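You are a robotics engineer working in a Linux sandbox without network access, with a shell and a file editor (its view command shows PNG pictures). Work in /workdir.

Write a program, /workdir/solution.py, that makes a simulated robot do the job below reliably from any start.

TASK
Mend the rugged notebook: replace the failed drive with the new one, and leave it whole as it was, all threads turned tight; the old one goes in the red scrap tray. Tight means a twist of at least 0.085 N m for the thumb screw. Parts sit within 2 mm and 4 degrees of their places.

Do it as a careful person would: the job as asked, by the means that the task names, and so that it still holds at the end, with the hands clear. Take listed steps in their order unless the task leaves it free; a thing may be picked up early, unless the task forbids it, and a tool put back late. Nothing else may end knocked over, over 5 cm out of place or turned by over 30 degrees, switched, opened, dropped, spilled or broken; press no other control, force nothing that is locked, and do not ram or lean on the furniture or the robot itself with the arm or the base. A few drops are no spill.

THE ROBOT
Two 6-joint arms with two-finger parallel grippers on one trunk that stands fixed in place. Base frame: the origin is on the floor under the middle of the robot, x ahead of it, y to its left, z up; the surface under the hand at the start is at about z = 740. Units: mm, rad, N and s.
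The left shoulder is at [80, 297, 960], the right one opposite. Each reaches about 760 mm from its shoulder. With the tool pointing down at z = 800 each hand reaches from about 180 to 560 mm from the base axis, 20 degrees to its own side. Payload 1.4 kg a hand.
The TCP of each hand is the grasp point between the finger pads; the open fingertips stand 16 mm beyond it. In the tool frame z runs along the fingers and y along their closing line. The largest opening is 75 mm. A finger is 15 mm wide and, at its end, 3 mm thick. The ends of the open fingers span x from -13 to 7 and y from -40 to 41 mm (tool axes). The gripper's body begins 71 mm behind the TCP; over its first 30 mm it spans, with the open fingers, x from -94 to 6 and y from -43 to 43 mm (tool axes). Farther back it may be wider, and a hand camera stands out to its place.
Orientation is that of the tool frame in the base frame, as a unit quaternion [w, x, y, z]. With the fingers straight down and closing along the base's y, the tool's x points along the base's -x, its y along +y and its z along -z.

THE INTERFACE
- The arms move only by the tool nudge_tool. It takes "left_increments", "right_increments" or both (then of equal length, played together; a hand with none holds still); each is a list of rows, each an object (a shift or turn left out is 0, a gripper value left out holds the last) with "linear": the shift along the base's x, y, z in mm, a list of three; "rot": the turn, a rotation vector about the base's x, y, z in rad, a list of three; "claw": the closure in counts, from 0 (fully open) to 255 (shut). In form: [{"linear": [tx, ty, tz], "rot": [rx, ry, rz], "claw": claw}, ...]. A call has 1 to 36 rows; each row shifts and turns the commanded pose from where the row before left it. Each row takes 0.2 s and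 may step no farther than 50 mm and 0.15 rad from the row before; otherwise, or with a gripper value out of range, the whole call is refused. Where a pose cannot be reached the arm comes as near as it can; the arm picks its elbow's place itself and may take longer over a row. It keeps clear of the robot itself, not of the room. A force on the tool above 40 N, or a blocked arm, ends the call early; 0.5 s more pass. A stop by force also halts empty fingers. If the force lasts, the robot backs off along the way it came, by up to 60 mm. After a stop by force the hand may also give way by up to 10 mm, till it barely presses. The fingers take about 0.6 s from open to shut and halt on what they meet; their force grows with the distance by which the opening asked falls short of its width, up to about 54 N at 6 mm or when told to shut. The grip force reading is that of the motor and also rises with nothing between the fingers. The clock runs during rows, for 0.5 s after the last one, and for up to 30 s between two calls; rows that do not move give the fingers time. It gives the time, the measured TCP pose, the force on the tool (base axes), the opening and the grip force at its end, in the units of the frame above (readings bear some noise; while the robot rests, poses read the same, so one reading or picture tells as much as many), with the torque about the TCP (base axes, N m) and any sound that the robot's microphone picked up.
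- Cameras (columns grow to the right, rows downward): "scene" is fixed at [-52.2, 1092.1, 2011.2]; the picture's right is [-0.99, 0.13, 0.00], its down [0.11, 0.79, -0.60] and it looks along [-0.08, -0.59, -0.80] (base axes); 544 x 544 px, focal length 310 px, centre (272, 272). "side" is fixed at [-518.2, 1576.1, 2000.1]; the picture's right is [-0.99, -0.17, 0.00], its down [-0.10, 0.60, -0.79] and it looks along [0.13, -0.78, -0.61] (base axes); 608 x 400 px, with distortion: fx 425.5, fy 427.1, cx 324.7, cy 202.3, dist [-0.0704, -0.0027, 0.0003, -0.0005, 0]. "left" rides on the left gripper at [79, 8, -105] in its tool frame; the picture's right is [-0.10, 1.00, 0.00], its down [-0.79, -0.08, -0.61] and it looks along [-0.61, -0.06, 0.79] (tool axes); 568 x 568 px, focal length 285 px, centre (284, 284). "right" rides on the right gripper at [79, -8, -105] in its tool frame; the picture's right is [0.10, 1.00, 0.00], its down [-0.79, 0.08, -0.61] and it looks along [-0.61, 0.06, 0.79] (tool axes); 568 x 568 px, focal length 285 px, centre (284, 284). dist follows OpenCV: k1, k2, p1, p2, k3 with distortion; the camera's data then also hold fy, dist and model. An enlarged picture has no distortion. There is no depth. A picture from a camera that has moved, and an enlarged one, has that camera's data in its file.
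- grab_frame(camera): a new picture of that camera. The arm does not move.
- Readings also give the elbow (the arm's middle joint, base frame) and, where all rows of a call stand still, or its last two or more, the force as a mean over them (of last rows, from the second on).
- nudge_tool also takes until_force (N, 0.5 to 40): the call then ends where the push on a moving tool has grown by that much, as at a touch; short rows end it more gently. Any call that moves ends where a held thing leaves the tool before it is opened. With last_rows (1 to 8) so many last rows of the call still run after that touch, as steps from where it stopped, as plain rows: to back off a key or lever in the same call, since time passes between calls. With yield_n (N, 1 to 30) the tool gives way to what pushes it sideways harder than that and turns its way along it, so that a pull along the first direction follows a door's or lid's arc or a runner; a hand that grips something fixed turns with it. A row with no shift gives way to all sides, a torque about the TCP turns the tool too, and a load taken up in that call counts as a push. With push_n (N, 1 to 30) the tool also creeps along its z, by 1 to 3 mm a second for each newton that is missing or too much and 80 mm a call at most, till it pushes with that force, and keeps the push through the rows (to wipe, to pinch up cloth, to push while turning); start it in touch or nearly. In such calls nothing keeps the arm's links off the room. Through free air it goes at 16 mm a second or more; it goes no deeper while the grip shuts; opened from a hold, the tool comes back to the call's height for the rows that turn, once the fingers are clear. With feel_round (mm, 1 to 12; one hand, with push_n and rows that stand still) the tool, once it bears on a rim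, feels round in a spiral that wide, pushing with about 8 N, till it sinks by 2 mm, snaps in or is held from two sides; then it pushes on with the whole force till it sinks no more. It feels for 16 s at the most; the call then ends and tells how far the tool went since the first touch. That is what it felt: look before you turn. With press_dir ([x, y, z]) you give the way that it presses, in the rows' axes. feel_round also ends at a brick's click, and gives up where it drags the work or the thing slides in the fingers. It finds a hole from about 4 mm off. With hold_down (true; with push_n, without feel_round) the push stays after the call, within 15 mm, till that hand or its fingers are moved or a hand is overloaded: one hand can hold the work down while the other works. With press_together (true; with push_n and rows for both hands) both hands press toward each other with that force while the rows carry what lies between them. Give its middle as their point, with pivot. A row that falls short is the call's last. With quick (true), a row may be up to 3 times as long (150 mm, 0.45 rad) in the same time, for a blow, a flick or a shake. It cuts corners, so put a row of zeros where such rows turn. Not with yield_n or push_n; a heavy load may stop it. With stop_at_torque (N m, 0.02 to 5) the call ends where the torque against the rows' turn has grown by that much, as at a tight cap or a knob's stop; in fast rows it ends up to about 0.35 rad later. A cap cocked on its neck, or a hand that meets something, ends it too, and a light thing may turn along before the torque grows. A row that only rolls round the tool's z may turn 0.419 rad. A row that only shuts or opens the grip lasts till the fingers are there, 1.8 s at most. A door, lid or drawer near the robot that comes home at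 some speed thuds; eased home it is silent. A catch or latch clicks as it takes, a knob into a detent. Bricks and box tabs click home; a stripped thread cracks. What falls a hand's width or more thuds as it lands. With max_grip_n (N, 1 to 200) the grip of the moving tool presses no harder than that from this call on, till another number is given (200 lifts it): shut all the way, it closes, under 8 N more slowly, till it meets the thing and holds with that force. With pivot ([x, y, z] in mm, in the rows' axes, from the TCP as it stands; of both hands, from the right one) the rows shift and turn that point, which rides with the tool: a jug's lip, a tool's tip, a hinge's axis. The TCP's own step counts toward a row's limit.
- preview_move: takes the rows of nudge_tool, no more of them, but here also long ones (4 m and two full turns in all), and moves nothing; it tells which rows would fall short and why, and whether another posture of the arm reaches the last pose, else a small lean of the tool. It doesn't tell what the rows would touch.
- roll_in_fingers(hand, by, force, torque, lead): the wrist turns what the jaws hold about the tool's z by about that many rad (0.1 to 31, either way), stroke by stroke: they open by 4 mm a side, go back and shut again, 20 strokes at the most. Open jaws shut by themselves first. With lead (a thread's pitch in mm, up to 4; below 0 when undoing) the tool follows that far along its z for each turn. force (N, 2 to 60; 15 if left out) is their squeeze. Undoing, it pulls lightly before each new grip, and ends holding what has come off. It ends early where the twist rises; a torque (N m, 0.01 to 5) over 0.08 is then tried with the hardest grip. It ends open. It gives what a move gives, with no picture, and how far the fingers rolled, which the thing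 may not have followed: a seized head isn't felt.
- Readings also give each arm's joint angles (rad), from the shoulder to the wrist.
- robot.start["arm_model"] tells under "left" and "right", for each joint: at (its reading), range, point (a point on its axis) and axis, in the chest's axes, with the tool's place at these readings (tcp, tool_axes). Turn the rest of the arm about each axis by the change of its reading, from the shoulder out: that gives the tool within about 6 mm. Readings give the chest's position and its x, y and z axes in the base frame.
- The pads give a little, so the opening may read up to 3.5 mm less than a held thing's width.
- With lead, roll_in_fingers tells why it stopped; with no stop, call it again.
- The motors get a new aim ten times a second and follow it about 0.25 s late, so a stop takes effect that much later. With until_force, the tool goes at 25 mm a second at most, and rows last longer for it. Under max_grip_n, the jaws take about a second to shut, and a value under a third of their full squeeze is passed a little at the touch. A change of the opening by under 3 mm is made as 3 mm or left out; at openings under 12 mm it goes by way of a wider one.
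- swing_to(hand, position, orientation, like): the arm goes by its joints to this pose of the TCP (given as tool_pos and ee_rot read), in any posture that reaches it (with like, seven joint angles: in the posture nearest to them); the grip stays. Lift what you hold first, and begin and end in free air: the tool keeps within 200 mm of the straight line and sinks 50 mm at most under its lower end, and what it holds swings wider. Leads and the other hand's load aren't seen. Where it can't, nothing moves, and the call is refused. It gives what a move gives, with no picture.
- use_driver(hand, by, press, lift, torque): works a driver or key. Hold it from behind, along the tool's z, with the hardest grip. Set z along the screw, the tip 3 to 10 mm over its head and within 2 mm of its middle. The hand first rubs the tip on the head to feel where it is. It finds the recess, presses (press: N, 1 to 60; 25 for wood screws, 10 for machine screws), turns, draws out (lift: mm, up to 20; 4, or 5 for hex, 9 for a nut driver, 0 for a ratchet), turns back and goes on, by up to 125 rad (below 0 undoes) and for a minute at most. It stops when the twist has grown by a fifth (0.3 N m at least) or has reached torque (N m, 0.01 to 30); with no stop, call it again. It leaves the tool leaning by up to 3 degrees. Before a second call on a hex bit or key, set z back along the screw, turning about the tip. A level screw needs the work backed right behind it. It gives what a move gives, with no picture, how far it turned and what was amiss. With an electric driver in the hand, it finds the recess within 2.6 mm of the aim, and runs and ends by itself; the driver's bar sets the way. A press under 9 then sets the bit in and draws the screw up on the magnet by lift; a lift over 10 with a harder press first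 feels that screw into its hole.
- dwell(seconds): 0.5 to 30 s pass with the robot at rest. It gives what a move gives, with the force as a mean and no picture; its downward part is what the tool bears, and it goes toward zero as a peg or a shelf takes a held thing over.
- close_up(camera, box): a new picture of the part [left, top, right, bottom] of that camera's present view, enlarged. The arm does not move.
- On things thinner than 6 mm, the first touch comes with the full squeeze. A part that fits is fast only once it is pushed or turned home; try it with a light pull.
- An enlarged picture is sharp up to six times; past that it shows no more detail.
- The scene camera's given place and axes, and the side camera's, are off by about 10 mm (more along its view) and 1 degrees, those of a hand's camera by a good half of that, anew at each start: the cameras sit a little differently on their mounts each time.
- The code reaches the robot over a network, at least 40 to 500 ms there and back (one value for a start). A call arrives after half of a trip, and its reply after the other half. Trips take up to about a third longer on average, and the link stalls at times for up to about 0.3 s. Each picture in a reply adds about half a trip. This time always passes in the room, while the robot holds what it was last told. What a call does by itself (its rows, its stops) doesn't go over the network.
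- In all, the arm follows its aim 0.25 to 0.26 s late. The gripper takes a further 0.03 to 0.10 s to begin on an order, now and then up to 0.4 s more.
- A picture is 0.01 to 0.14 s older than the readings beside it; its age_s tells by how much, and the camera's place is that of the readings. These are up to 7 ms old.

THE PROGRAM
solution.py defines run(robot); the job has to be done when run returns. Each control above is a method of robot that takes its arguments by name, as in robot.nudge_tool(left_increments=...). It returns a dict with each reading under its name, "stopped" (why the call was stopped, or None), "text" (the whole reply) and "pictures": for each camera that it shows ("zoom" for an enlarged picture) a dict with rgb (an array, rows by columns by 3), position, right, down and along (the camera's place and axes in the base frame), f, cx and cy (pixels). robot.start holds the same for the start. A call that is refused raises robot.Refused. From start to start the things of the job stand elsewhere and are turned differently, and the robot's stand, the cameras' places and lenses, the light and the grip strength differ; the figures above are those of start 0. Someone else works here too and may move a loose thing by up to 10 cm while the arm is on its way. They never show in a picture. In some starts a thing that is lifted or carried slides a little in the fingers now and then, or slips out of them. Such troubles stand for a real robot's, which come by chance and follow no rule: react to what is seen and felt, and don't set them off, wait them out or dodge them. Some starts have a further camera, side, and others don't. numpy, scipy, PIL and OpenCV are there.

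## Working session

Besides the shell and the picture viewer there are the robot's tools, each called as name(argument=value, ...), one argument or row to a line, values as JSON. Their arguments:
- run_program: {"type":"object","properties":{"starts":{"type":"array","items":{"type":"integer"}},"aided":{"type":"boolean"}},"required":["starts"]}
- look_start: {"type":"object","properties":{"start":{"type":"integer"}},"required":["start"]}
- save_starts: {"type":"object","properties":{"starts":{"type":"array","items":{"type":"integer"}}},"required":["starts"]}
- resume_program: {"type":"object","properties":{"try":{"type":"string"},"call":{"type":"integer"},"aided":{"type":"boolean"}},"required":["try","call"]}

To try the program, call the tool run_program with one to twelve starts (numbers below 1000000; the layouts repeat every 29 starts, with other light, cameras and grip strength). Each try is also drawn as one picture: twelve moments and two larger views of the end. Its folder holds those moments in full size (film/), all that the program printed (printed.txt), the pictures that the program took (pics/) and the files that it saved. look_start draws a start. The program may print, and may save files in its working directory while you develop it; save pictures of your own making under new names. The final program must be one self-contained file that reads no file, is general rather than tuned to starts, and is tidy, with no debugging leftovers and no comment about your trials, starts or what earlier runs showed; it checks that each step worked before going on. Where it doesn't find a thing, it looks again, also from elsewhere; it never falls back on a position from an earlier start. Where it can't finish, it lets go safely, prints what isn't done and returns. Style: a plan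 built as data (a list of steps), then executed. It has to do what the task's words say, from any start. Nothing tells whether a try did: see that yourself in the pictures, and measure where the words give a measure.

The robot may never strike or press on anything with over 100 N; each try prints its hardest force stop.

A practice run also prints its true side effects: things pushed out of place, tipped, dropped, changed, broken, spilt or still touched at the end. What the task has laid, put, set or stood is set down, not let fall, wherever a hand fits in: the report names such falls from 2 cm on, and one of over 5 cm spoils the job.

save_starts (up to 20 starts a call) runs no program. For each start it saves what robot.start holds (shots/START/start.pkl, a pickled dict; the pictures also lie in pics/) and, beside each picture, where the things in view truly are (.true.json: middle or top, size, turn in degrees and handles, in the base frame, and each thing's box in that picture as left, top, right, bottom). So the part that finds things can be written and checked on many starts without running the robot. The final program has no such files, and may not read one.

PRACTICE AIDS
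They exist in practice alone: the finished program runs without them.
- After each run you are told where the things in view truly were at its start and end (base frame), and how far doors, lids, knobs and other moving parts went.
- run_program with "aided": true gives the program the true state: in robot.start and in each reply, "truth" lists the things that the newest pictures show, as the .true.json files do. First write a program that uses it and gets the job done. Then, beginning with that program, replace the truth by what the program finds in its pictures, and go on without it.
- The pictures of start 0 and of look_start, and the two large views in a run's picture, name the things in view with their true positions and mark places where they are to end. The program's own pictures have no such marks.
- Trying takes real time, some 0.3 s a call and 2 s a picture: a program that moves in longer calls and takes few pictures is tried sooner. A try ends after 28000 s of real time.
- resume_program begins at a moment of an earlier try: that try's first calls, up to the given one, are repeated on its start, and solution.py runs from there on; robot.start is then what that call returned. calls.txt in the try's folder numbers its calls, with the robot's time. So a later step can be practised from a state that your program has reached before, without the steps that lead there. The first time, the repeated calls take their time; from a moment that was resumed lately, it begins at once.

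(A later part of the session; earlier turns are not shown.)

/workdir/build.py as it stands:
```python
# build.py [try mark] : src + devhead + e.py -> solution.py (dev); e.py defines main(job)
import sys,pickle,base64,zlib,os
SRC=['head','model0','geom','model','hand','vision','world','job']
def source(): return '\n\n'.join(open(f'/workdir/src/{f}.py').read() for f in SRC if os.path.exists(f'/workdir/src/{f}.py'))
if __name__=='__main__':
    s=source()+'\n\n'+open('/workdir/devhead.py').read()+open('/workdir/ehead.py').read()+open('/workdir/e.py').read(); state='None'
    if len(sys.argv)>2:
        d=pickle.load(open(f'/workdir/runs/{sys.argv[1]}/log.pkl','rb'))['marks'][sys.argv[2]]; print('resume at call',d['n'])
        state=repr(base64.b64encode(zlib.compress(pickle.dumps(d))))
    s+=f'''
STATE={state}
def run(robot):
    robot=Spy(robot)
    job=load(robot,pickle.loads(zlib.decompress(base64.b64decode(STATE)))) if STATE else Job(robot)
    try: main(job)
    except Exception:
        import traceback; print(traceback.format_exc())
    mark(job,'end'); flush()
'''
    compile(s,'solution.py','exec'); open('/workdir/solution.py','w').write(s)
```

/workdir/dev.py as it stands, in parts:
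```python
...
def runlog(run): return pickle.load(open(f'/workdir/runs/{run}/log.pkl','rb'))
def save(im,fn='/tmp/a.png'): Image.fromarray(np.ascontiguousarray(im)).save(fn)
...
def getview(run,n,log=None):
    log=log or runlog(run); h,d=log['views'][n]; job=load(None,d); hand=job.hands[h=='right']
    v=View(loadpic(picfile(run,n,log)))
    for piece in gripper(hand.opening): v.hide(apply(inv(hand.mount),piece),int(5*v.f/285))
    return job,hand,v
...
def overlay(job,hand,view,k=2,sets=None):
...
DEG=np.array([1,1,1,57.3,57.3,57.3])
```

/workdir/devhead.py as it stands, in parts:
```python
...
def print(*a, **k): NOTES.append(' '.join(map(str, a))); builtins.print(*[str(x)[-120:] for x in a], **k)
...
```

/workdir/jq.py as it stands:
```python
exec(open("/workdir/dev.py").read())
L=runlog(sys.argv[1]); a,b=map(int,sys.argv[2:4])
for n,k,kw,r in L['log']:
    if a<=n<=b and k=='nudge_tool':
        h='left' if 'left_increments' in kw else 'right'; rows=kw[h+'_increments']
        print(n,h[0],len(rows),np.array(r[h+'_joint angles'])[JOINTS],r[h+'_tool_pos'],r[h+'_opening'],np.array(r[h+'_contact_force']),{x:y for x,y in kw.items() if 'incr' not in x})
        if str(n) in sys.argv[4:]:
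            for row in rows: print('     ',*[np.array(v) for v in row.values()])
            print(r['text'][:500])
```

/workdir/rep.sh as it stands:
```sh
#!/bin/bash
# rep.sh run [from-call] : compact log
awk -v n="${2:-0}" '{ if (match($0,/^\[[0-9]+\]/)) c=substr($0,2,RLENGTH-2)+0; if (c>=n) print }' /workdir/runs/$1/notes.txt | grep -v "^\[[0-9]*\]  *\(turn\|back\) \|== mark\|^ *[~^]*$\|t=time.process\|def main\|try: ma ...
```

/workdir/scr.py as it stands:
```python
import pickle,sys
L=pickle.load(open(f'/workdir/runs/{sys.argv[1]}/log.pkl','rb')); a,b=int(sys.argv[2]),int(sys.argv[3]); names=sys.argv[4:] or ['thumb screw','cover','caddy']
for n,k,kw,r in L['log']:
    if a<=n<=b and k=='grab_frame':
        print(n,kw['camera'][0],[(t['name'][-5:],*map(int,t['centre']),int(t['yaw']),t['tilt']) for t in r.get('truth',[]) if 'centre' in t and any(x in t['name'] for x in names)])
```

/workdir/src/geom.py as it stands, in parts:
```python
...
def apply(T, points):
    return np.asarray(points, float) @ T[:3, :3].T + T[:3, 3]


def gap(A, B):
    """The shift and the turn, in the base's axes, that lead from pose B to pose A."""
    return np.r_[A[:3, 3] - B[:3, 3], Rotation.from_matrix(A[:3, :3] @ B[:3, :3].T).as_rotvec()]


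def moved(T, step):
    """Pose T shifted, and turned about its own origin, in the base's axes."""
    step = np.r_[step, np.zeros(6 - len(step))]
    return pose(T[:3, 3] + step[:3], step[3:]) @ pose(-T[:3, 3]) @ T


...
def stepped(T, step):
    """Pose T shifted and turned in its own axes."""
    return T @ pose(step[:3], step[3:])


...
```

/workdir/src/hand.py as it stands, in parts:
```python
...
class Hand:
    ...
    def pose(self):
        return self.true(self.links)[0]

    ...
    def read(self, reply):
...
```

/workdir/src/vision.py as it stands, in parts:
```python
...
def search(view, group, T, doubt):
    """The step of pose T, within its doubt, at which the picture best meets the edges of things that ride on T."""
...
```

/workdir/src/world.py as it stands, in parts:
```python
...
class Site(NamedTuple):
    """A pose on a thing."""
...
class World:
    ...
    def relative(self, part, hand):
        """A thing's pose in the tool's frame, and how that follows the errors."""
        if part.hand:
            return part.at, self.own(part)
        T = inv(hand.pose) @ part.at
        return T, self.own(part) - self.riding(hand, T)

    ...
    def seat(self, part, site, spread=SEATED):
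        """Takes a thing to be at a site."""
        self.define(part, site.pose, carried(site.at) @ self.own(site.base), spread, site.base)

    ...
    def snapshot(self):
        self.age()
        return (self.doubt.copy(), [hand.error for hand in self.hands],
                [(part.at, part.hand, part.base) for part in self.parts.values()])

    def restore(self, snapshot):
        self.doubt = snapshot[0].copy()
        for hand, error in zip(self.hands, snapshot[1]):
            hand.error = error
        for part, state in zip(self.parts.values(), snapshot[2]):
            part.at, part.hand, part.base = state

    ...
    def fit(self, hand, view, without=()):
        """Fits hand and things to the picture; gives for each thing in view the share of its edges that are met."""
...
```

```bash
cd /workdir && for d in runs/03[5-9]_* runs/04*_*; do [ -f $d/notes.txt ] || continue; awk -v d=$(basename $d) '/ route /{r=$3" "$4" "$5; n++; if($4=="screw")s++} /\] stroke/{r="stroke"} /STOP.*held thing/{o=o" | "$1" "r} END{print d,"carries",n,"screws",s,o}' $d/notes.txt; done
```

```text
035_start0 carries 1 screws 1 
035_start9 carries 1 screws 1 
036_start0 carries 2 screws 2 
036_start13 carries 2 screws 2 
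036_start9 carries 2 screws 2 
037_start0 carries 11 screws 11 
037_start13 carries 2 screws 2 
037_start5 carries 10 screws 10 
037_start9 carries 8 screws 8  | [386] left screw left
038_start0 carries 10 screws 10 
038_start13 carries 10 screws 10 
038_start5 carries 10 screws 10 
038_start9 carries 10 screws 10 
039_start0 carries 10 screws 10 
039_start11 carries 1 screws 1  | [85] left screw left
039_start20 carries  screws   | [68] stroke | [87] stroke
039_start4 carries 2 screws 2 
040_start1 carries 15 screws 6 
040_start13 carries 5 screws 3 
040_start20 carries 16 screws 6  | [148] stroke | [927] stroke | [939] stroke | [1075] stroke | [1094] stroke | [1115] stroke | [1129] stroke
040_start4 carries 3 screws 2 
041_start0 carries 6 screws 3 
041_start13 carries 19 screws 6  | [386] old drive left
041_start20 carries 6 screws 3 
041_start4 carries 6 screws 3  | [43] battery left 51.60 | [77] battery left 51.60
042_start13 carries  screws  
042_start20 carries  screws  
043_start0 carries 15 screws 7 
043_start20 carries 16 screws 6 
043_start4 carries 15 screws 6 
043_start8 carries 15 screws 6 
044_start30 carries 15 screws 7  | [691] stroke
044_start32 carries 15 screws 7 
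044_start36 carries 15 screws 6  | [52] battery left 51.60
044_start38 carries 9 screws 3 
044_start40 carries 2 screws 1 
044_start42 carries 7 screws 3 
044_start46 carries 3 screws 1  | [47] battery left 51.60 | [361] stroke
044_start50 carries 15 screws 6 
046_start41 carries 2 screws 1 
046_start48 carries 17 screws 6 
046_start55 carries 15 screws 6 
046_start61 carries 2 screws 1 
046_start67 carries 15 screws 6 
046_start69 carries 14 screws 6 
046_start71 carries 19 screws 6  | [986] stroke
046_start75 carries 1 screws   | [131] stroke
```

```bash
cd /workdir && sed -n '/^\[96[0-9]\]/,/^\[1001\]/p' runs/046_start71/notes.txt | cut -c1-260; export OMP_NUM_THREADS=1; python jq.py 046_start71 980 986; for r in 037_start9:386 039_start11:85; do grep -B8 -A3 "^\[${r#*:}\] STOP" runs/${r%:*}/notes.txt | cut -c1-200; done
```

```text
[961]      back [-0.09  0.15  0.25]
[962]   screwed 2.33 22 12.60 0.03 [ 0.88  1.34 -0.08]
[964]      back [-1.37  0.4   0.91]
[965]   screwed 1.99 22 12.90 0.05 [1.11 1.8  0.52]
[967]      back [1.21 0.48 0.26]
[968]   screwed 1.66 22 12.60 0.01 [0.33 0.   0.05]
[970]      back [-0.24 -0.13 -0.58]
[971]   screwed 1.32 22 12.60 0.07 [ 0.79  0.75 -0.6 ]
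[973]      back [0.13 0.66 1.46]
[974]   screwed 0.99 22 12.60 0.07 [0.5  0.11 0.73]
[976]      back [ 0.96 -0.31  0.28]
[977]   screwed 0.66 22 12.90 0.10 [ 0.39  1.19 -1.09]
[979]      back [ 0.57 -0.09 -0.07]
[980]   screwed 0.32 22 12.90 0.13 [ 0.39 -0.5  -0.49]
[982]      back [-1.33  0.13  1.2 ]
[983]   screwed 0.00 22 12.90 0.11 [ 0.29 -1.62 -0.08]
[985]      back [0.11 1.06 0.29]
[986] STOP stopped in row 18 (left hand): the held thing left the tool; the commanded pose is now the measured one
stopped in row 18 (left hand): the held thing left the tool; the commanded pose is now the measured one
[986] == mark trouble986
[992] stroke 0.25 1.09 -1.91
[995] look notebook:0.86 cover:0.83 old drive:0.94 tray:0.92 block:0.97 right screw:1.00
[997] look notebook:0.34 cover:0.63 old drive:0.99 tray:0.74 block:1.00 right screw:1.00
[997]   loosened notebook:0.24 cover:0.64 old drive:0.99 tray:0.72 block:1.00 right screw:1.00
[997]   without cover:0.63 old drive:0.99 tray:0.74 block:1.00 right screw:1.00
[999] look notebook:0.56 cover:0.95 battery:1.00 tray:0.00 right screw:1.00
[999]   loosened notebook:0.66 cover:0.97 battery:1.00 tray:0.92 right screw:1.00
[999]   screw [  0.21   0.16  -0.23  -0.16  -0.04 -23.58] [('thumb screw', [411.0, 223.0, 773.0], -125.0, 0), ('thumb screw', [460.0, 303.0, 786.0], -150.0, 0), ('thumb screw', [461.0, 127.0, 786.0], -143.0, 0)]
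[1003]   screwed 0.00 22 12.90 0.14 [ 0.26  2.   -0.23]
[1005]      back [ 0.76 -0.95  0.64]
[1006]   screwed 0 200 12.30 0.11 [-0.04 -0.61  0.39]
[1008]      back [-0.18  0.31 -0.08]
[1009]   screwed 0 200 12.30 0.24 [-1.39  0.88 -0.15]
[1011]      back [-0.35  0.01  0.04]
[1012]   screwed 0 200 12.60 0.14 [-1.77  2.62  0.06]
[1014]      back [-0.06  0.03  0.66]
[1015]   screwed 0 200 12.60 0.16 [-1.54  0.3  -0.3 ]
[1017]      back [-0.05  0.52  0.05]
[1020] look notebook:0.64 cover:0.97 battery:1.00 right screw:1.00
[1022] look notebook:0.86 cover:0.76 old drive:1.00 tray:0.82 block:0.83 right screw:1.00
[1022]   screw [  0.16   0.06  -0.15   0.18   0.13 -23.56] [('thumb screw', [411.0, 223.0, 773.0], -125.0, 0), ('thumb screw', [460.0, 303.0, 786.0], -150.0, 0), ('thumb screw', [461.0, 127.0, 786.0], 170.0, 0)]
[1022] #### done 19 fit the cover's right screw and tighten it cpu 39.57 time 2675.40 [('service cover', [410.0, 215.0, 789.0], -90.0, 0), ('drive', [411.0, 155.0, 771.0], -90.0, 0), ('clip-in battery', [333.0, 425.0, 754.0], 0.0, 0), ('thumb screw', [411.0, 2
[1022] == mark 19
[1022] route battery left 51.60 0.25 0.50 notebook [-72.1   0.   28. ] 0.00
[1024] look notebook:0.99 cover:0.99 battery:0.86 right screw:0.83
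[1026] look notebook:0.96 cover:0.96 battery:0.82
[1026]   align 0.59 [ 0.01  0.52 -0.93  0.01 -0.17  0.25]
[1027]    short [-4.21 -1.04 -2.89] [ 0.33 -0.19  1.02]
[1028]    short [1.7  0.97 2.75] [-0.13  0.74 -2.02]
[1029]   at grip [ 0.39  0.39 -0.49  0.12 -0.28  0.08] [0.01 0.44 0.88]
[1031]   shut 51.50 [-0.22  0.21 -0.54  0.09 -0.15  0.09]
[1032] look notebook:0.94 cover:0.88 battery:0.84
[1035] look notebook:0.98 cover:0.97 battery:0.98 tray:1.00 block:1.00 right screw:0.86
[1037] look notebook:0.93 cover:0.94 battery:0.94 block:0.91 right screw:0.87
[1039]   align 0.42 [-0.28  0.36 -1.09 -0.25 -0.2  -0.07]
[1041] look notebook:1.00 cover:0.94 battery:0.91 block:0.83 right screw:0.86
[1041]   offset [-0.19 -0.21 12.59 -0.08 -0.1   0.18] 12.80
[1043] look notebook:0.88 cover:0.97 battery:0.84 block:0.90 right screw:0.79
[1043]   offset [ 0.14 -0.19  3.24 -0.13 -0.24  0.06] 3.67
[1044] EXTRA heard:snap
[1044]   pressed 16 [-0.98  0.07 -0.79 -0.15 -0.01  0.08] [-0.66 -1.04 14.57] snap
[1050] look notebook:0.91 cover:0.97 battery:0.81 block:0.97 right screw:0.80
[1050]   offset [ 0.04 -0.1   0.03 -0.03 -0.01  0.07] 0.09
[1050] #### done 20 fit the battery cpu 7.60 time 2739.60 [('service cover', [410.0, 215.0, 789.0], -90.0, 0), ('drive', [411.0, 155.0, 771.0], -90.0, 0), ('clip-in battery', [323.0, 215.0, 782.0], -90.0, 0), ('thumb screw', [411.0, 223.0, 773.0], -125.0, 0), 
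[1050] == mark 20
[1051] #### done fin finish cpu 0.04 time 2745.50 [('service cover', [410.0, 215.0, 789.0], -90.0, 0), ('drive', [411.0, 155.0, 771.0], -90.0, 0), ('clip-in battery', [323.0, 215.0, 782.0], -90.0, 0), ('thumb screw', [411.0, 223.0, 773.0], -125.0, 0), ('thumb 
[1051] == mark fin
[1051] == mark end
980 l 14 [ 0.42  0.75  1.49  0.86  1.32 -1.49] [459.8, 123.4, 803.8] 12.9 [-0.8 -0.3  2.8] {'max_grip_n': 22, 'quick': True}
981 l 1 [ 0.42  0.75  1.48  0.86  1.32 -1.49] [460.4, 123.7, 804.5] 12.9 [ 1.1 -0.4  0.4] {}
982 l 14 [0.42 0.75 1.48 0.88 1.83 1.5 ] [457.4, 121.6, 805.8] 25.8 [-3.1  2.6  0.4] {'quick': True}
983 l 26 [ 0.42  0.75  1.48  0.87  1.32 -1.49] [459.8, 122.6, 803.9] 12.9 [ 1.4 -0.6  1.2] {'max_grip_n': 22, 'quick': False}
984 l 1 [ 0.41  0.75  1.47  0.87  1.32 -1.49] [460.4, 124.1, 804.7] 12.9 [-0.8  0.6  1.4] {}
985 l 14 [0.42 0.75 1.47 0.88 1.83 1.5 ] [458.9, 122.5, 804.6] 25.8 [-3.5  2.1  0.2] {'quick': True}
986 l 26 [ 0.42  0.7   1.58  0.55  1.46 -0.38] [471.2, 115.7, 806.8] 0.0 [-0.3  0.1 -0.3] {'max_grip_n': 22, 'quick': False}
[370] look notebook:0.71 cover:0.97 left screw:0.71 right screw:0.69
[376]   align 0.82 [ 0.44  0.01 -0.38 -0.33  2.66 -2.04]
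[377] look notebook:0.73 cover:0.97 left screw:0.69 right screw:0.76
[381]   align 0.62 [ 0.98  0.32  0.31  0.13  2.68 -1.73]
[383] look notebook:0.68 cover:0.97 left screw:0.59 right screw:0.78
[383]   offset [ 0.55 -0.39  4.62 -0.24  0.27  0.17] 4.69
[385] look notebook:0.71 cover:0.97 left screw:0.77 right screw:0.82
[385]   offset [-3.17  0.43  2.66  0.49 -2.12  0.21] 2.97
[386] STOP stopped in row 4 (left hand): the held thing left the tool; the commanded pose is now the measured one
stopped in row 4 (left hand): the held thing left the tool; the commanded pose is now the measured one
[386] == mark trouble386
[391] guess left screw 1 [ 451.12 -118.64  759.35] -0.81 notebook:0.89 cover:0.93 battery:0.99 block:0.98 left screw:0.18 right screw:1.00 [-0.09 -0.15 -0.33 -0.14 -0.71  0.  ]
[76]   align 0.95 [ 0.77  0.48 -1.01 -0.18 -0.53 -0.01]
[77]   at grip [-0.33 -0.61  0.22 -0.15  0.09  0.02] [-0.96 -0.53  1.34]
[78] look notebook:0.79 cover:0.96 left screw:0.80
[80]   shut 12.60 [ 0.37 -0.76  0.78 -0.21  0.23 -0.01]
[80]   in hand [0.49 0.   0.67]
[81]   lifted [-0.57  0.49 15.01  0.16  0.35  0.05] [ 0.94  0.13 -1.99]
[84] look notebook:0.75 cover:1.00 block:0.99
[84] == mark over left screwblock
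[85] STOP stopped in row 3 (left hand): the held thing left the tool; the commanded pose is now the measured one
stopped in row 3 (left hand): the held thing left the tool; the commanded pose is now the measured one
[85] == mark trouble85
[91] guess left screw 1 [551.06 304.88 793.35] 0.01 notebook:0.88 cover:1.00 battery:0.95 block:1.00 left screw:0.53 right screw:1.00 [-3.11 -1.88 -6.65 -0.01 -0.41 -0.  ]
```

```bash
cd /workdir && export OMP_NUM_THREADS=1; ./rep.sh 046_start71 485 190 | head -64; python jq.py 046_start71 495 503
```

```text
[487] look nb:1.00 old drive:0.28 new drive:0.61 tray:0.98 block:1.00 left screw:0.90 right screw:1.00
[487]   loosened nb:1.00 old drive:0.28 new drive:0.98 tray:0.98 block:1.00 left screw:0.90 right screw:1.00
[487]   without nb:1.00 new drive:0.98 tray:0.98 block:1.00 left screw:0.95 right screw:1.00
[489] look old drive:0.46 new drive:0.97 tray:1.00 block:1.00 left screw:0.85 right screw:1.00
[491]   put [ 0.18 -0.17  0.19 -0.11 -0.05  0.2 ] [ 0.31 -0.83  2.78]
[496] look nb:0.95 new drive:1.00 block:0.97 inner screw:1.00
[496] route new drive left 5.20 0.35 0.50 notebook [ 26. -60.  21.] 0.00
[499] look new drive:1.00 block:1.00 left screw:1.00
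[500] EXTRA left hand out of reach, approached as far as the arm can:row 5 (row 5: the arm would meet the robots body; short by 4 mm and 0 rad)
[501] look new drive:1.00 block:1.00 right screw:0.92
[502] EXTRA left hand out of reach, approached as far as the arm can:row 1 (row 1: the arm would meet the robots body; short by 21 mm and 0.017 rad)
the left hand has fallen short
[508] route new drive left 5.20 0.45 0.50 notebook [ 26. -60.  21.] 0.00
[510] look new drive:1.00 block:1.00 left screw:0.91
[512] look new drive:1.00 block:1.00 right screw:1.00
[512]   align 0.65 [-0.32 -0.52 -0.73 -0.49 -0.14 -0.02]
[513] EXTRA left hand out of reach, approached as far as the arm can:row 5 (row 5: the arm would meet the robots body; short by 6 mm and 0 rad)
the left hand has fallen short
[519] route new drive left 5.20 0.45 0.50 notebook [ 26. -60.  21.] 0.00
[521] look new drive:1.00 block:1.00 left screw:1.00
[523] look new drive:1.00 block:1.00
[524]   align 0.82 [-0.4   0.52 -1.64 -0.16  1.   -0.2 ]
[525] look new drive:1.00 block:1.00 right screw:1.00
[525]   align 0.85 [-0.47  0.51 -1.63 -0.17  1.01 -0.18]
[526] EXTRA left hand out of reach, approached as far as the arm can:row 5 (row 5: the arm would meet the robots body; short by 5 mm and 0 rad)
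the left hand has fallen short
[532] route new drive left 5.20 0.45 0.50 notebook [ 26. -60.  21.] 0.00
[534] look new drive:1.00 block:1.00 left screw:1.00
[536] look new drive:1.00 block:1.00 right screw:1.00
[536]   align 0.70 [-0.16  0.44 -2.03 -0.2  -0.1  -0.1 ]
[537] EXTRA left hand out of reach, approached as far as the arm can:row 6 (row 6: the arm would meet the robots body; short by 5 mm and 0 rad)
the left hand has fallen short
[543] route new drive left 5.20 0.45 0.50 notebook [ 26. -60.  21.] 0.00
[545] look new drive:1.00 block:1.00 left screw:1.00
[547] look new drive:1.00 block:1.00 right screw:1.00
[549]   align 0.70 [-0.04  0.06  2.74 -0.23 -0.2   0.11]
[550] look new drive:0.97 block:1.00 right screw:1.00
[550]   align 0.74 [-0.25  0.01  2.78 -0.24 -0.18  0.08]
[551] EXTRA left hand out of reach, approached as far as the arm can:row 5 (row 5: the arm would meet the robots body; short by 4 mm and 0 rad)
[552]    short [-1.42  2.34 -0.53] [1.02 0.22 7.66]
[553]   at grip [-1.37  2.    0.02  0.71  0.57  0.25] [ 1.3  -1.12  2.76]
[555]   shut 4.20 [-0.09  0.18  0.1   0.27  0.27  0.05]
[556] look new drive:1.00 block:1.00
[559] look nb:0.86 old drive:0.98 new drive:0.30 tray:0.69
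[559]   loosened nb:0.87 old drive:0.98 new drive:0.94 tray:0.75
[561] look nb:0.89 old drive:0.96 new drive:0.96 tray:0.88
[565]   align 0.41 [ 0.23 -0.23  0.67 -0.03 -0.04  0.08]
[567] look nb:0.90 old drive:0.88 new drive:0.97 tray:1.00
[567]   offset [-0.31 -1.22  0.11 -0.06 -0.05  0.08] 0.20
[569] look nb:0.92 old drive:0.82 new drive:0.97 tray:0.93
[569]   offset [-0.13 -1.36 -0.22 -0.02 -0.02 -0.05] -0.19
[570]   pressed 16 [-1.32 -0.48 -2.31  0.21  0.46 -0.17] [-1.46 -0.13 16.58] 
[572] EXTRA heard:snap
[572]   pressed 24 [-4.79  0.48 -5.78  0.26  1.   -0.04] [-0.38 -0.82 23.12] snap
[578] look nb:0.93 old drive:0.98 new drive:1.00 tray:0.95 block:0.95 left screw:0.92 right screw:0.95 inner screw:0.90
[578]   offset [ 0.13 -0.51 -0.16  0.03  0.    0.1 ] -0.13
[578] #### done 14 fit the new drive cpu 39.69 time 1503.50 [(cover, [334, 534, 746], 0, 0), (drive, [411, 155, 771], -90, 0), (battery, [333, 425, 754], 0, 0), (S, [360, -10, 756], -153, 0)
[578] route caddy left 5 0.25 0.50 notebook [ 26. -60.  21.] 0.00
[580] look nb:0.96 cover:0.95 battery:0.85 caddy:0.94
[582] look nb:0.96 cover:0.95 battery:0.80 caddy:0.95
[582]   align 0.78 [ 0.52  0.46 -1.28  0.21 -0.39 -0.03]
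[583]   at grip [-0.91 -0.4  -0.51  0.07 -0.   -0.19] [0.71 0.68 3.24]
[585]   shut 3.90 [-0.85 -0.33 -0.39  0.1  -0.03 -0.19]
[586] look nb:1.00 cover:0.94 battery:0.82 caddy:0.92
495 r 8 [0.88 0.76 1.49 1.15 1.5  0.24] [251.3, -33.6, 823.7] 74.5 [ 0.8 -0.7 -2.1] {}
497 r 20 [-0.45  0.02  1.79  1.19  1.46 -0.48] [306.0, -420.2, 979.5] 74.5 [-2.   2.  -1.5] {}
498 l 33 [ 1.02  0.51  1.77  0.83  1.22 -1.56] [244.2, -33.9, 830.5] 75.0 [-0.1 -0.4  1.2] {}
500 l 7 [ 1.02  0.58  1.82  0.7   1.22 -1.55] [245.5, -35.8, 795.8] 75.0 [ 0.2 -0.9  1.3] {}
502 l 3 [ 1.02  0.58  1.82  0.7   1.22 -1.55] [245.5, -35.8, 795.8] 75.0 [0.7 0.6 1.4] {}
503 l 2 [ 1.02  0.58  1.82  0.7   1.22 -1.55] [245.5, -35.8, 795.8] 75.0 [0.7 0.7 1.7] {}
```

```bash
cd /workdir && for s in 69 55 48; do echo "#### $s"; grep -B7 -A3 "^I don't see" runs/046_start$s/notes.txt | sed "s/notebook:/nb:/" | cut -c1-170; done
```

```text
#### 69
[265]   align 0.45 [ 0.5  -0.14  0.47  0.1  -0.14  0.26]
[268] look block:0.48 left screw:0.58
[268]   loosened block:0.52 left screw:1.00
[268]   offset [ 0.8   1.35 -0.77 -0.1   0.14 -0.06] -0.74
[270] look block:0.15 left screw:0.11
[270]   loosened block:0.52 left screw:1.00
[270]   without 
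I don't see the block where it should be
[270] == mark trouble270
[274] guess block 0.77 [449.79 -46.25 740.  ] 0.00 nb:0.88 cover:0.99 block:0.94 left screw:1.00 [ 1.15  0.17  0.01 -0.   -0.    0.04]
[274] guess block 0.74 [449.79 -43.58 740.  ] -3.14 nb:0.88 cover:0.99 block:0.87 left screw:0.05 [ 1.2  -2.56  0.01 -0.   -0.    0.12]
--
[280]   align 0.49 [-0.42 -0.02 -1.06 -0.39  0.   -0.02]
[283] look block:0.51 left screw:1.00
[283]   loosened block:0.57 left screw:1.00
[283]   offset [ 1.2   0.65  0.05  0.2  -0.08 -0.  ] 0.08
[285] look block:0.05 left screw:0.08
[285]   loosened block:0.50 left screw:1.00
[285]   without 
I don't see the block where it should be
[285] == mark trouble285
[289] guess block 0.78 [450.25 -46.44 740.  ] 0.00 nb:0.89 cover:0.99 block:0.95 left screw:1.00 [ 0.8   0.23  0.01 -0.   -0.    0.01]
[289] guess block 0.74 [450.25 -46.44 740.  ] -3.14 nb:0.89 cover:0.99 block:0.87 left screw:0.05 [ 0.88  0.08  0.01 -0.   -0.    0.1 ]
#### 55
[145]   align 0.37 [-0.15  0.47 -1.15  0.01  0.19  0.12]
[148] look block:0.51
[148]   loosened block:0.72
[148]   offset [ 3.21 -0.68 -0.65  0.11 -0.07  0.07] -0.62
[150] look block:0.43
[150]   loosened block:0.50
[150]   without 
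I don't see the block where it should be
[150] == mark trouble150
[154] guess block 0.83 [ 407.07 -105.57  740.  ] -3.14 nb:0.88 cover:0.98 block:0.96 right screw:1.00 [-0.38 -2.82  0.01 -0.   -0.   -1.49]
[154] guess block 0.83 [ 407.07 -105.57  740.  ] 0.00 nb:0.88 cover:0.98 block:0.96 right screw:1.00 [-0.38 -2.82  0.01 -0.   -0.   -1.49]
#### 48
[711] #### done 16 fit the caddy's screw and tighten it cpu 19.96 time 1628.90 [('steel caddy', [511.0, 69.0, 771.0], -90.0, 0), ('service cover', [430.0, 454.0, 746.0], 
[711] == mark 16
[711] route cover left 11.60 0.25 0.50 notebook [26.  0. 43.] 0.00
[713] look nb:0.95 cover:0.97 battery:0.73
[715] look nb:0.94 cover:0.00 battery:0.79
[715]   loosened nb:0.94 cover:0.01 battery:0.76
[715]   without nb:0.94 battery:0.79
I don't see the cover where it should be
[715] == mark trouble715
[723] guess cover 0.81 [376.39 434.81 740.  ] 1.57 nb:0.93 cover:0.91 battery:0.82 caddy:0.96 new drive:0.70 inner screw:1.00 [-0.55  2.97  0.04  0.   -0.01 -1.69]
[723] guess cover 0.55 [381.39 439.81 740.  ] -1.57 nb:0.93 cover:0.36 battery:0.82 caddy:0.96 new drive:0.70 inner screw:1.00 [-4.77 -2.05  0.01 -0.    0.01 -1.67]
```

```bash
cd /workdir && export OMP_NUM_THREADS=1; cat > /tmp/b.py <<'EOF'
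exec(open("/workdir/dev.py").read())
np.set_printoptions(precision=0)
L=runlog('046_start71'); aim=None
for n,k,kw,r in L['log']:
    if n in L['views']: aim=L['views'][n][1]['hands'][0]['aim']
    if k=='nudge_tool' and 'left_increments' in kw and 495<n<555 and aim is not None:
        m=re.search(r"\(row (\d+):.*short by ([\d.]+) mm and ([\d.]+) rad", r["text"]); rows=kw['left_increments']
        for i,row in enumerate(rows[:int(m[1])] if m else rows):
            prev=aim; aim=moved(aim,np.r_[row.get('linear',[0,0,0]),row.get('rot',[0,0,0])])
        if m or n in (552,553):
            for T in (prev,aim):
                P=apply(T,[(-94,43,-71),(-94,-43,-71),(-94,43,-101),(-94,-43,-101),(-55,48,-35),(-55,-48,-35)]); P=P.reshape(3,2,3); P=P[np.arange(3),P[:,:,0].argmin(1)]
                print(n,m and m[2],r['left_opening'],T[:3,3],*P[:,[0,2]])
        if m: aim=None
EOF
python /tmp/b.py; grep -l preview_move runs/*/calls.txt | tr '\n' ' '
```

```text
500 4.0 75.0 [243. -31. 786.] [164. 884.] [172. 912.] [183. 837.]
500 4.0 75.0 [243. -31. 782.] [164. 880.] [172. 908.] [183. 833.]
502 21.0 75.0 [246. -37. 802.] [167. 900.] [176. 928.] [186. 852.]
502 21.0 75.0 [246. -34. 782.] [167. 880.] [176. 908.] [186. 832.]
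513 6.0 17.1 [245. -31. 775.] [176. 879.] [187. 906.] [190. 829.]
513 6.0 17.1 [245. -31. 769.] [175. 873.] [186. 900.] [190. 824.]
526 5.0 17.1 [247. -31. 775.] [176. 879.] [186. 906.] [191. 829.]
526 5.0 17.1 [246. -31. 770.] [176. 873.] [187. 900.] [191. 824.]
537 5.0 17.1 [245. -31. 773.] [175. 876.] [186. 903.] [190. 827.]
537 5.0 17.1 [245. -31. 768.] [175. 871.] [186. 899.] [190. 822.]
551 4.0 17.1 [244. -31. 773.] [174. 876.] [185. 904.] [189. 827.]
551 4.0 17.1 [244. -31. 768.] [174. 872.] [185. 899.] [188. 823.]
runs/025_start1/calls.txt runs/026_start1/calls.txt runs/032_start13/calls.txt runs/042_start13/calls.txt runs/042_start20/calls.txt 
```

```bash
cd /workdir && export OMP_NUM_THREADS=1; cat sh2.py; python scr.py 046_start69 255 300 "screw block" | cut -c1-80 | tr '\n' ' '; echo; python scr.py 046_start55 135 165 "screw block" | cut -c1-80| tr '\n' ' '; python jq.py 046_start69 262 270; R=046 python sh2.py 1 3 69:265 69:268 69:270 55:145 55:148 55:150
```

```text
# sh2.py k cols start:n ... (run prefix in env R) : overlays after the fit
exec(open("/workdir/dev.py").read())
k=float(sys.argv[1]); cols=int(sys.argv[2]); ims=[]; Ls={}
for a in sys.argv[3:]:
    s,n=a.split(':'); run=os.environ.get('R','043')+'_start'+s; L=Ls[run]=Ls.get(run) or runlog(run)
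    job,hand,v=getview(run,int(n),L); met=job.fit(hand,v) if not os.environ.get('NOFIT') else {}; print(a,_f(met))
    ims.append(cv2.resize(overlay(job,hand,v,2,[] if os.environ.get('RAW') else None),None,fx=k/2,fy=k/2,interpolation=cv2.INTER_AREA))
while len(ims)%cols: ims.append(0*ims[0])
save(np.vstack([np.hstack(ims[i:i+cols]) for i in range(0,len(ims),cols)]))
258 l [('block', 460, -50, 748, -90, 0)] 260 l [('block', 460, -50, 748, -90, 0)] 268 l [('block', 460, -50, 748, -90, 0)] 270 l [('block', 460, -50, 748, -90, 0)] 274 l [('block', 460, -50, 748, -90, 0)] 276 l [('block', 460, -50, 748, -90, 0)] 278 l [('block', 460, -50, 748, -90, 0)] 283 l [('block', 460, -50, 748, -90, 0)] 285 l [('block', 460, -50, 748, -90, 0)] 289 l [('block', 460, -50, 748, -90, 0)] 291 l [('block', 460, -50, 748, -90, 0)] 293 l [('block', 460, -50, 748, -90, 0)] 
137 l [('block', 410, -100, 748, -90, 0)] 139 l [('block', 410, -100, 748, -90, 0)] 148 l [('block', 410, -100, 748, -90, 0)] 150 l [('block', 410, -100, 748, -90, 0)] 154 l [('block', 410, -100, 748, -90, 0)] 156 l [('block', 410, -100, 748, -90, 0)] 158 l [('block', 410, -100, 748, -90, 0)] 162 l [('block', 410, -100, 748, -90, 0)] 164 l [('block', 410, -100, 748, -90, 0)] 165 l [('block', 410, -100, 748, -90, 0)] 262 l 3 [0.73 1.   1.09 0.65 1.57 0.03] [457.3, -61.2, 793.7] 12.9 [-4.2  2.7  0.9] {}
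263 l 3 [0.74 1.   1.08 0.65 1.57 0.04] [457.0, -67.3, 799.7] 12.9 [-2.3  2.8 -1.1] {}
264 l 3 [0.73 1.   1.09 0.65 1.57 0.04] [457.0, -61.6, 794.6] 12.9 [ 0.3 -1.1 -0.1] {}
265 l 3 [0.74 1.   1.09 0.64 1.57 0.04] [457.2, -64.0, 795.2] 12.9 [-2.1  2.5 -0.1] {}
266 l 6 [0.74 1.01 1.1  0.64 1.57 0.04] [455.4, -62.8, 790.2] 12.7 [-1.8  1.6  1.1] {}
267 l 6 [0.74 1.   1.1  0.63 1.57 0.04] [456.0, -63.7, 789.3] 12.7 [ 2.9 -3.2  6.2] {}
269 l 5 [0.73 0.99 1.12 0.62 1.57 0.04] [458.4, -59.7, 794.1] 12.7 [ 4.3 -4.  -1.7] {}Traceback (most recent call last):
  File "/workdir/sh2.py", line 6, in <module>
    job,hand,v=getview(run,int(n),L); met=job.fit(hand,v) if not os.environ.get('NOFIT') else {}; print(a,_f(met))
               ~~~~~~~^^^^^^^^^^^^^^
  File "<string>", line 14, in getview
KeyError: 265
```

View /tmp/a.png

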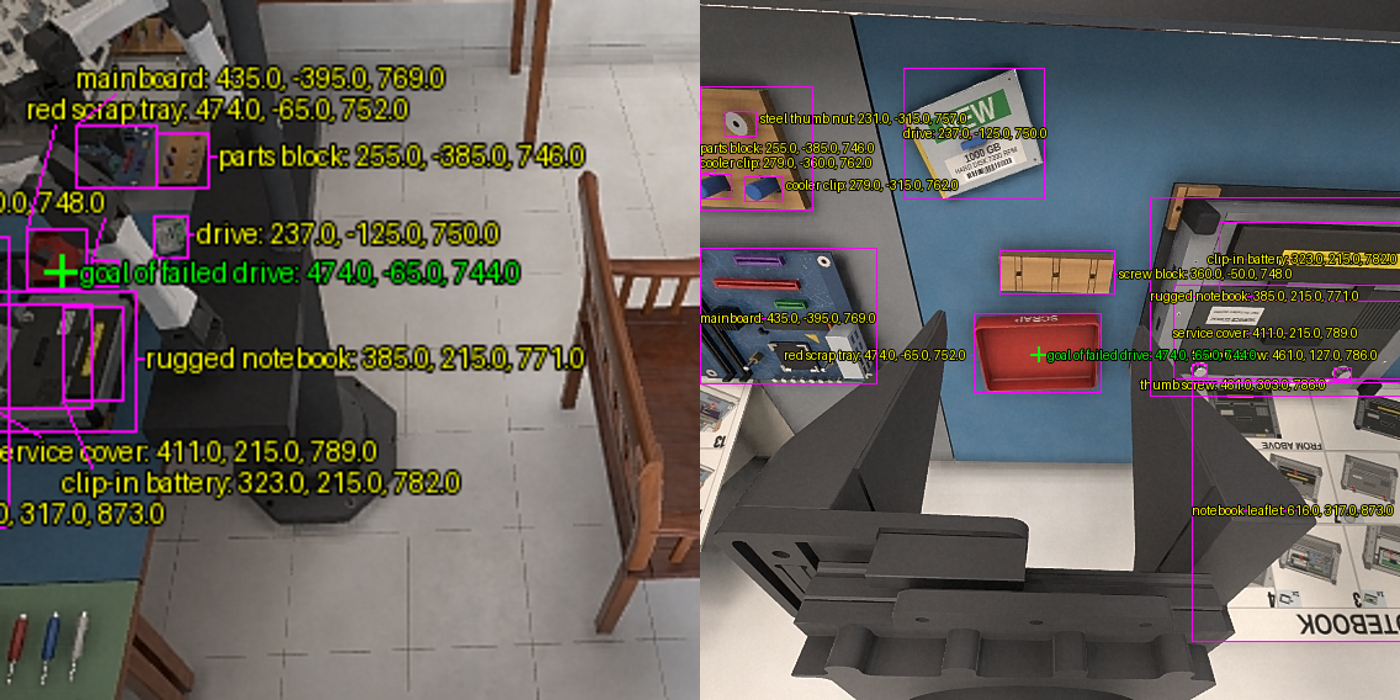

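```bash
cd /workdir && export OMP_NUM_THREADS=1; R=046 python sh2.py 1 3 69:260 69:268 69:270 55:139 55:148 55:150
```

```text
69:260 block:0.57 left screw:1.00
69:268 block:0.48 left screw:0.61
69:270 block:0.15 left screw:0.12
55:139 block:0.54
55:148 block:0.51
55:150 block:0.43
```

View /tmp/a.png

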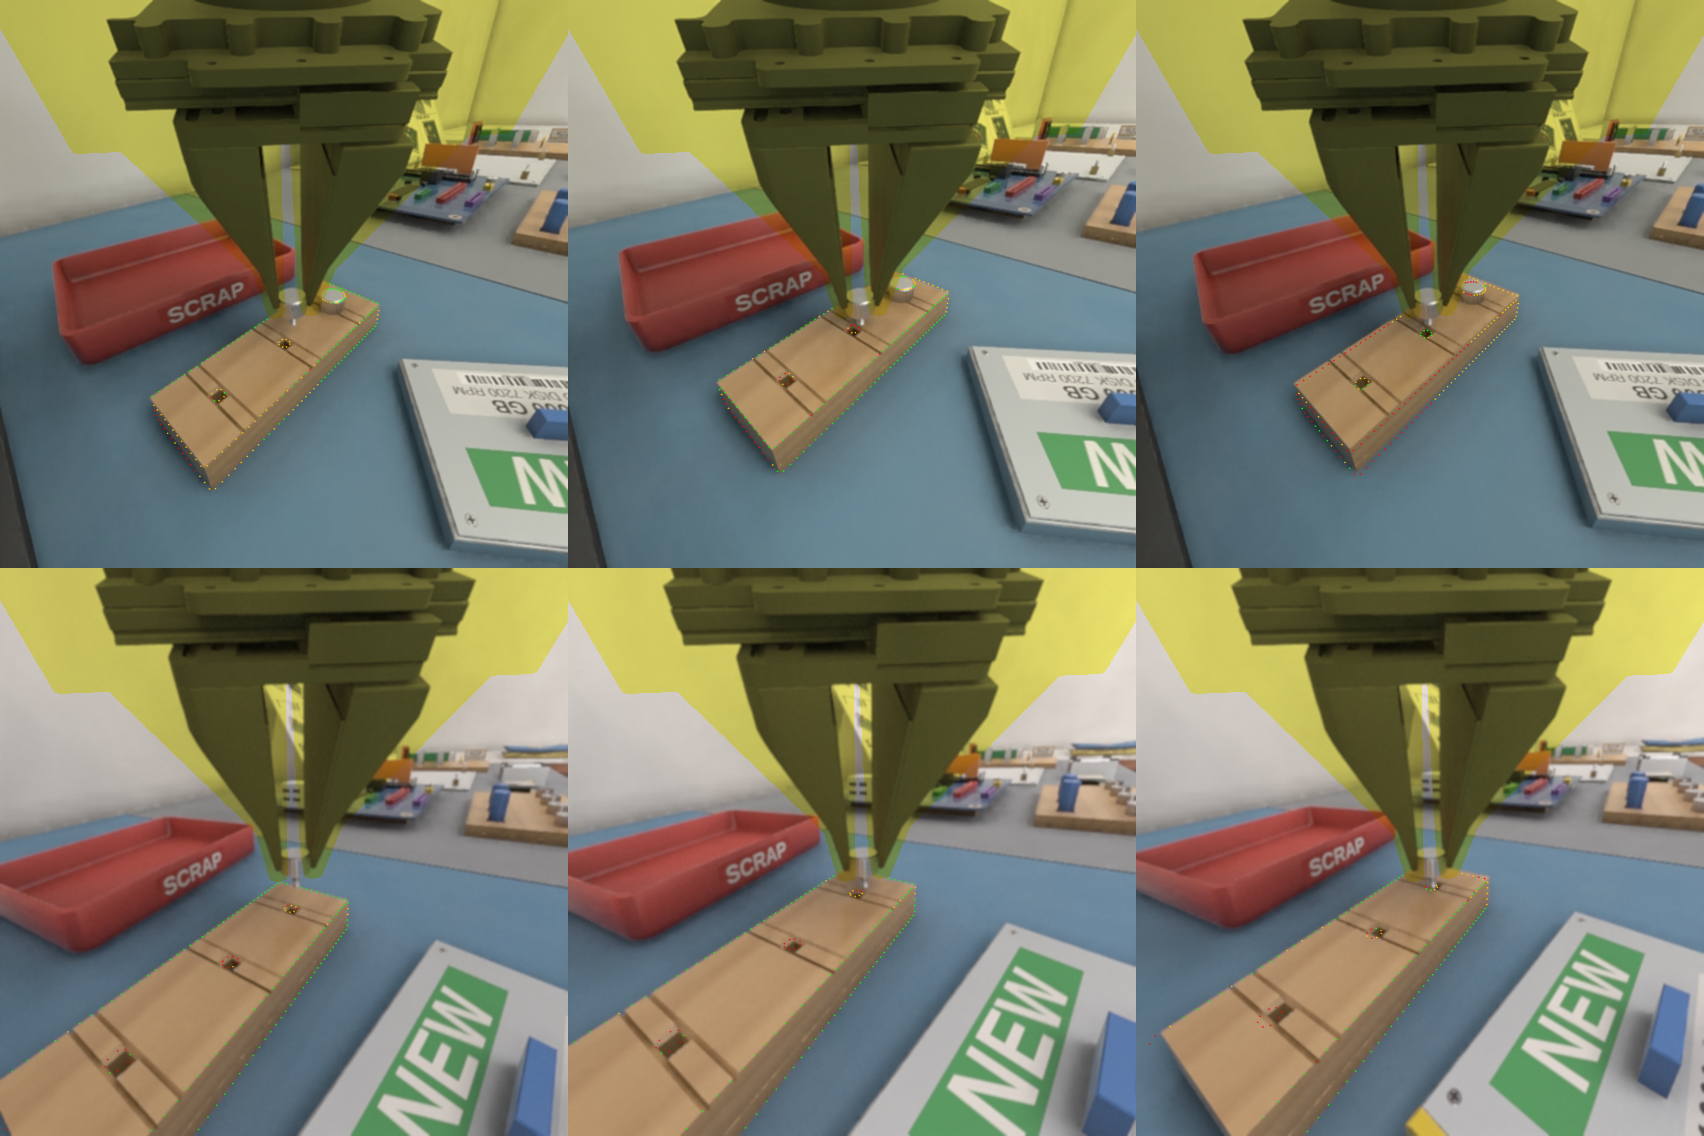

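```bash
cd /workdir && export OMP_NUM_THREADS=1; ./rep.sh 046_start55 128 150 | head -12; cat > free.py <<'EOF'
# free.py part k cols start:n ... : best free fit of a part vs. the filter's prior
exec(open("/workdir/dev.py").read())
name=sys.argv[1]; k=float(sys.argv[2]); cols=int(sys.argv[3]); ims=[]; Ls={}
for a in sys.argv[4:]:
    s,n=a.split(':'); run=os.environ.get('R','046')+'_start'+s; L=Ls[run]=Ls.get(run) or runlog(run)
    job,hand,v=getview(run,int(n),L); p=job.parts[name]; T0,F=job.relative(p,hand); sd=np.sqrt(np.diag(F@job.doubt@F.T)); snap=job.snapshot(); best=(-1,)
    rng=np.random.default_rng(0)
    for i in range(10):
        job.restore(snap); riders={o:inv(p.at)@o.at for o in job.parts.values() if o.base is p}
        p.at=stepped(p.at,rng.normal(size=6)*[1,2,1,.005,.005,.005]*(i>0)); job.doubt[p.slot,p.slot]+=np.diag(np.array([3,3,3,.02,.02,.02])**2)
        for o,T in riders.items(): job.seat(o,Site(p,T))
        met=job.fit(hand,v)
        if met[p]>best[0]: best=(met[p],job.snapshot())
    job.restore(best[1]); T1=job.relative(p,hand)[0]
    print(a,round(best[0],2),gap(inv(T0)@T1,pose())*DEG,'sd',sd*DEG)
    ims.append(cv2.resize(overlay(job,hand,v,2),None,fx=k/2,fy=k/2,interpolation=cv2.INTER_AREA)[int(250*k):,:int(420*k)])
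while len(ims)%cols: ims.append(0*ims[0])
save(np.vstack([np.hstack(ims[i:i+cols]) for i in range(0,len(ims),cols)]))
EOF
python free.py block 1.5 3 69:258 69:260 69:270 55:137 55:139 55:150
```

```text
[129] look nb:0.73 cover:0.96 left screw:0.46
[129]   loosened nb:0.76 cover:0.95 left screw:0.50
[129]   align 0.86 [-0.54 -0.41 -2.09  0.02 -0.23 -0.04]
[130]   at grip [-0.43 -1.84 -0.09  0.04 -0.02 -0.4 ] [0.85 0.4  1.18]
[131] look nb:0.56 cover:0.95 left screw:0.48
[131]   loosened nb:0.56 cover:0.96 left screw:0.47
[133]   shut 12.70 [ 0.17 -1.17  0.08  0.27  0.   -0.33]
[133]   in hand [ 0.31  0.   -0.1 ]
[134]   lifted [ 0.2   0.13 15.28  0.09  0.04 -0.07] [-0.25  0.09 -2.33]
[137] look block:0.60
[137]   loosened block:0.60
[139] look block:0.54
69:258 0.56 [-0.1  -0.32 -0.    0.18 -0.05  0.14] sd [0.9  1.   0.61 0.27 0.28 0.28]
69:260 0.53 [1.28 0.02 0.03 0.19 0.01 0.09] sd [0.36 0.44 0.4  0.23 0.25 0.19]
69:270 0.52 [ 0.88 -0.58  1.07  0.01 -0.08 -0.06] sd [0.31 0.3  0.37 0.23 0.25 0.23]
55:137 0.6 [ 1.56 -0.68  3.28 -0.2  -0.61 -0.1 ] sd [3.4  2.84 1.92 0.46 0.47 0.48]
55:139 0.56 [ 0.3  -0.15 -0.31 -0.06 -0.28  0.09] sd [0.47 0.55 0.53 0.29 0.36 0.24]
55:150 0.5 [ 0.62 -1.78  0.63 -0.1  -0.17  0.09] sd [0.44 0.4  0.38 0.37 0.35 0.32]
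```

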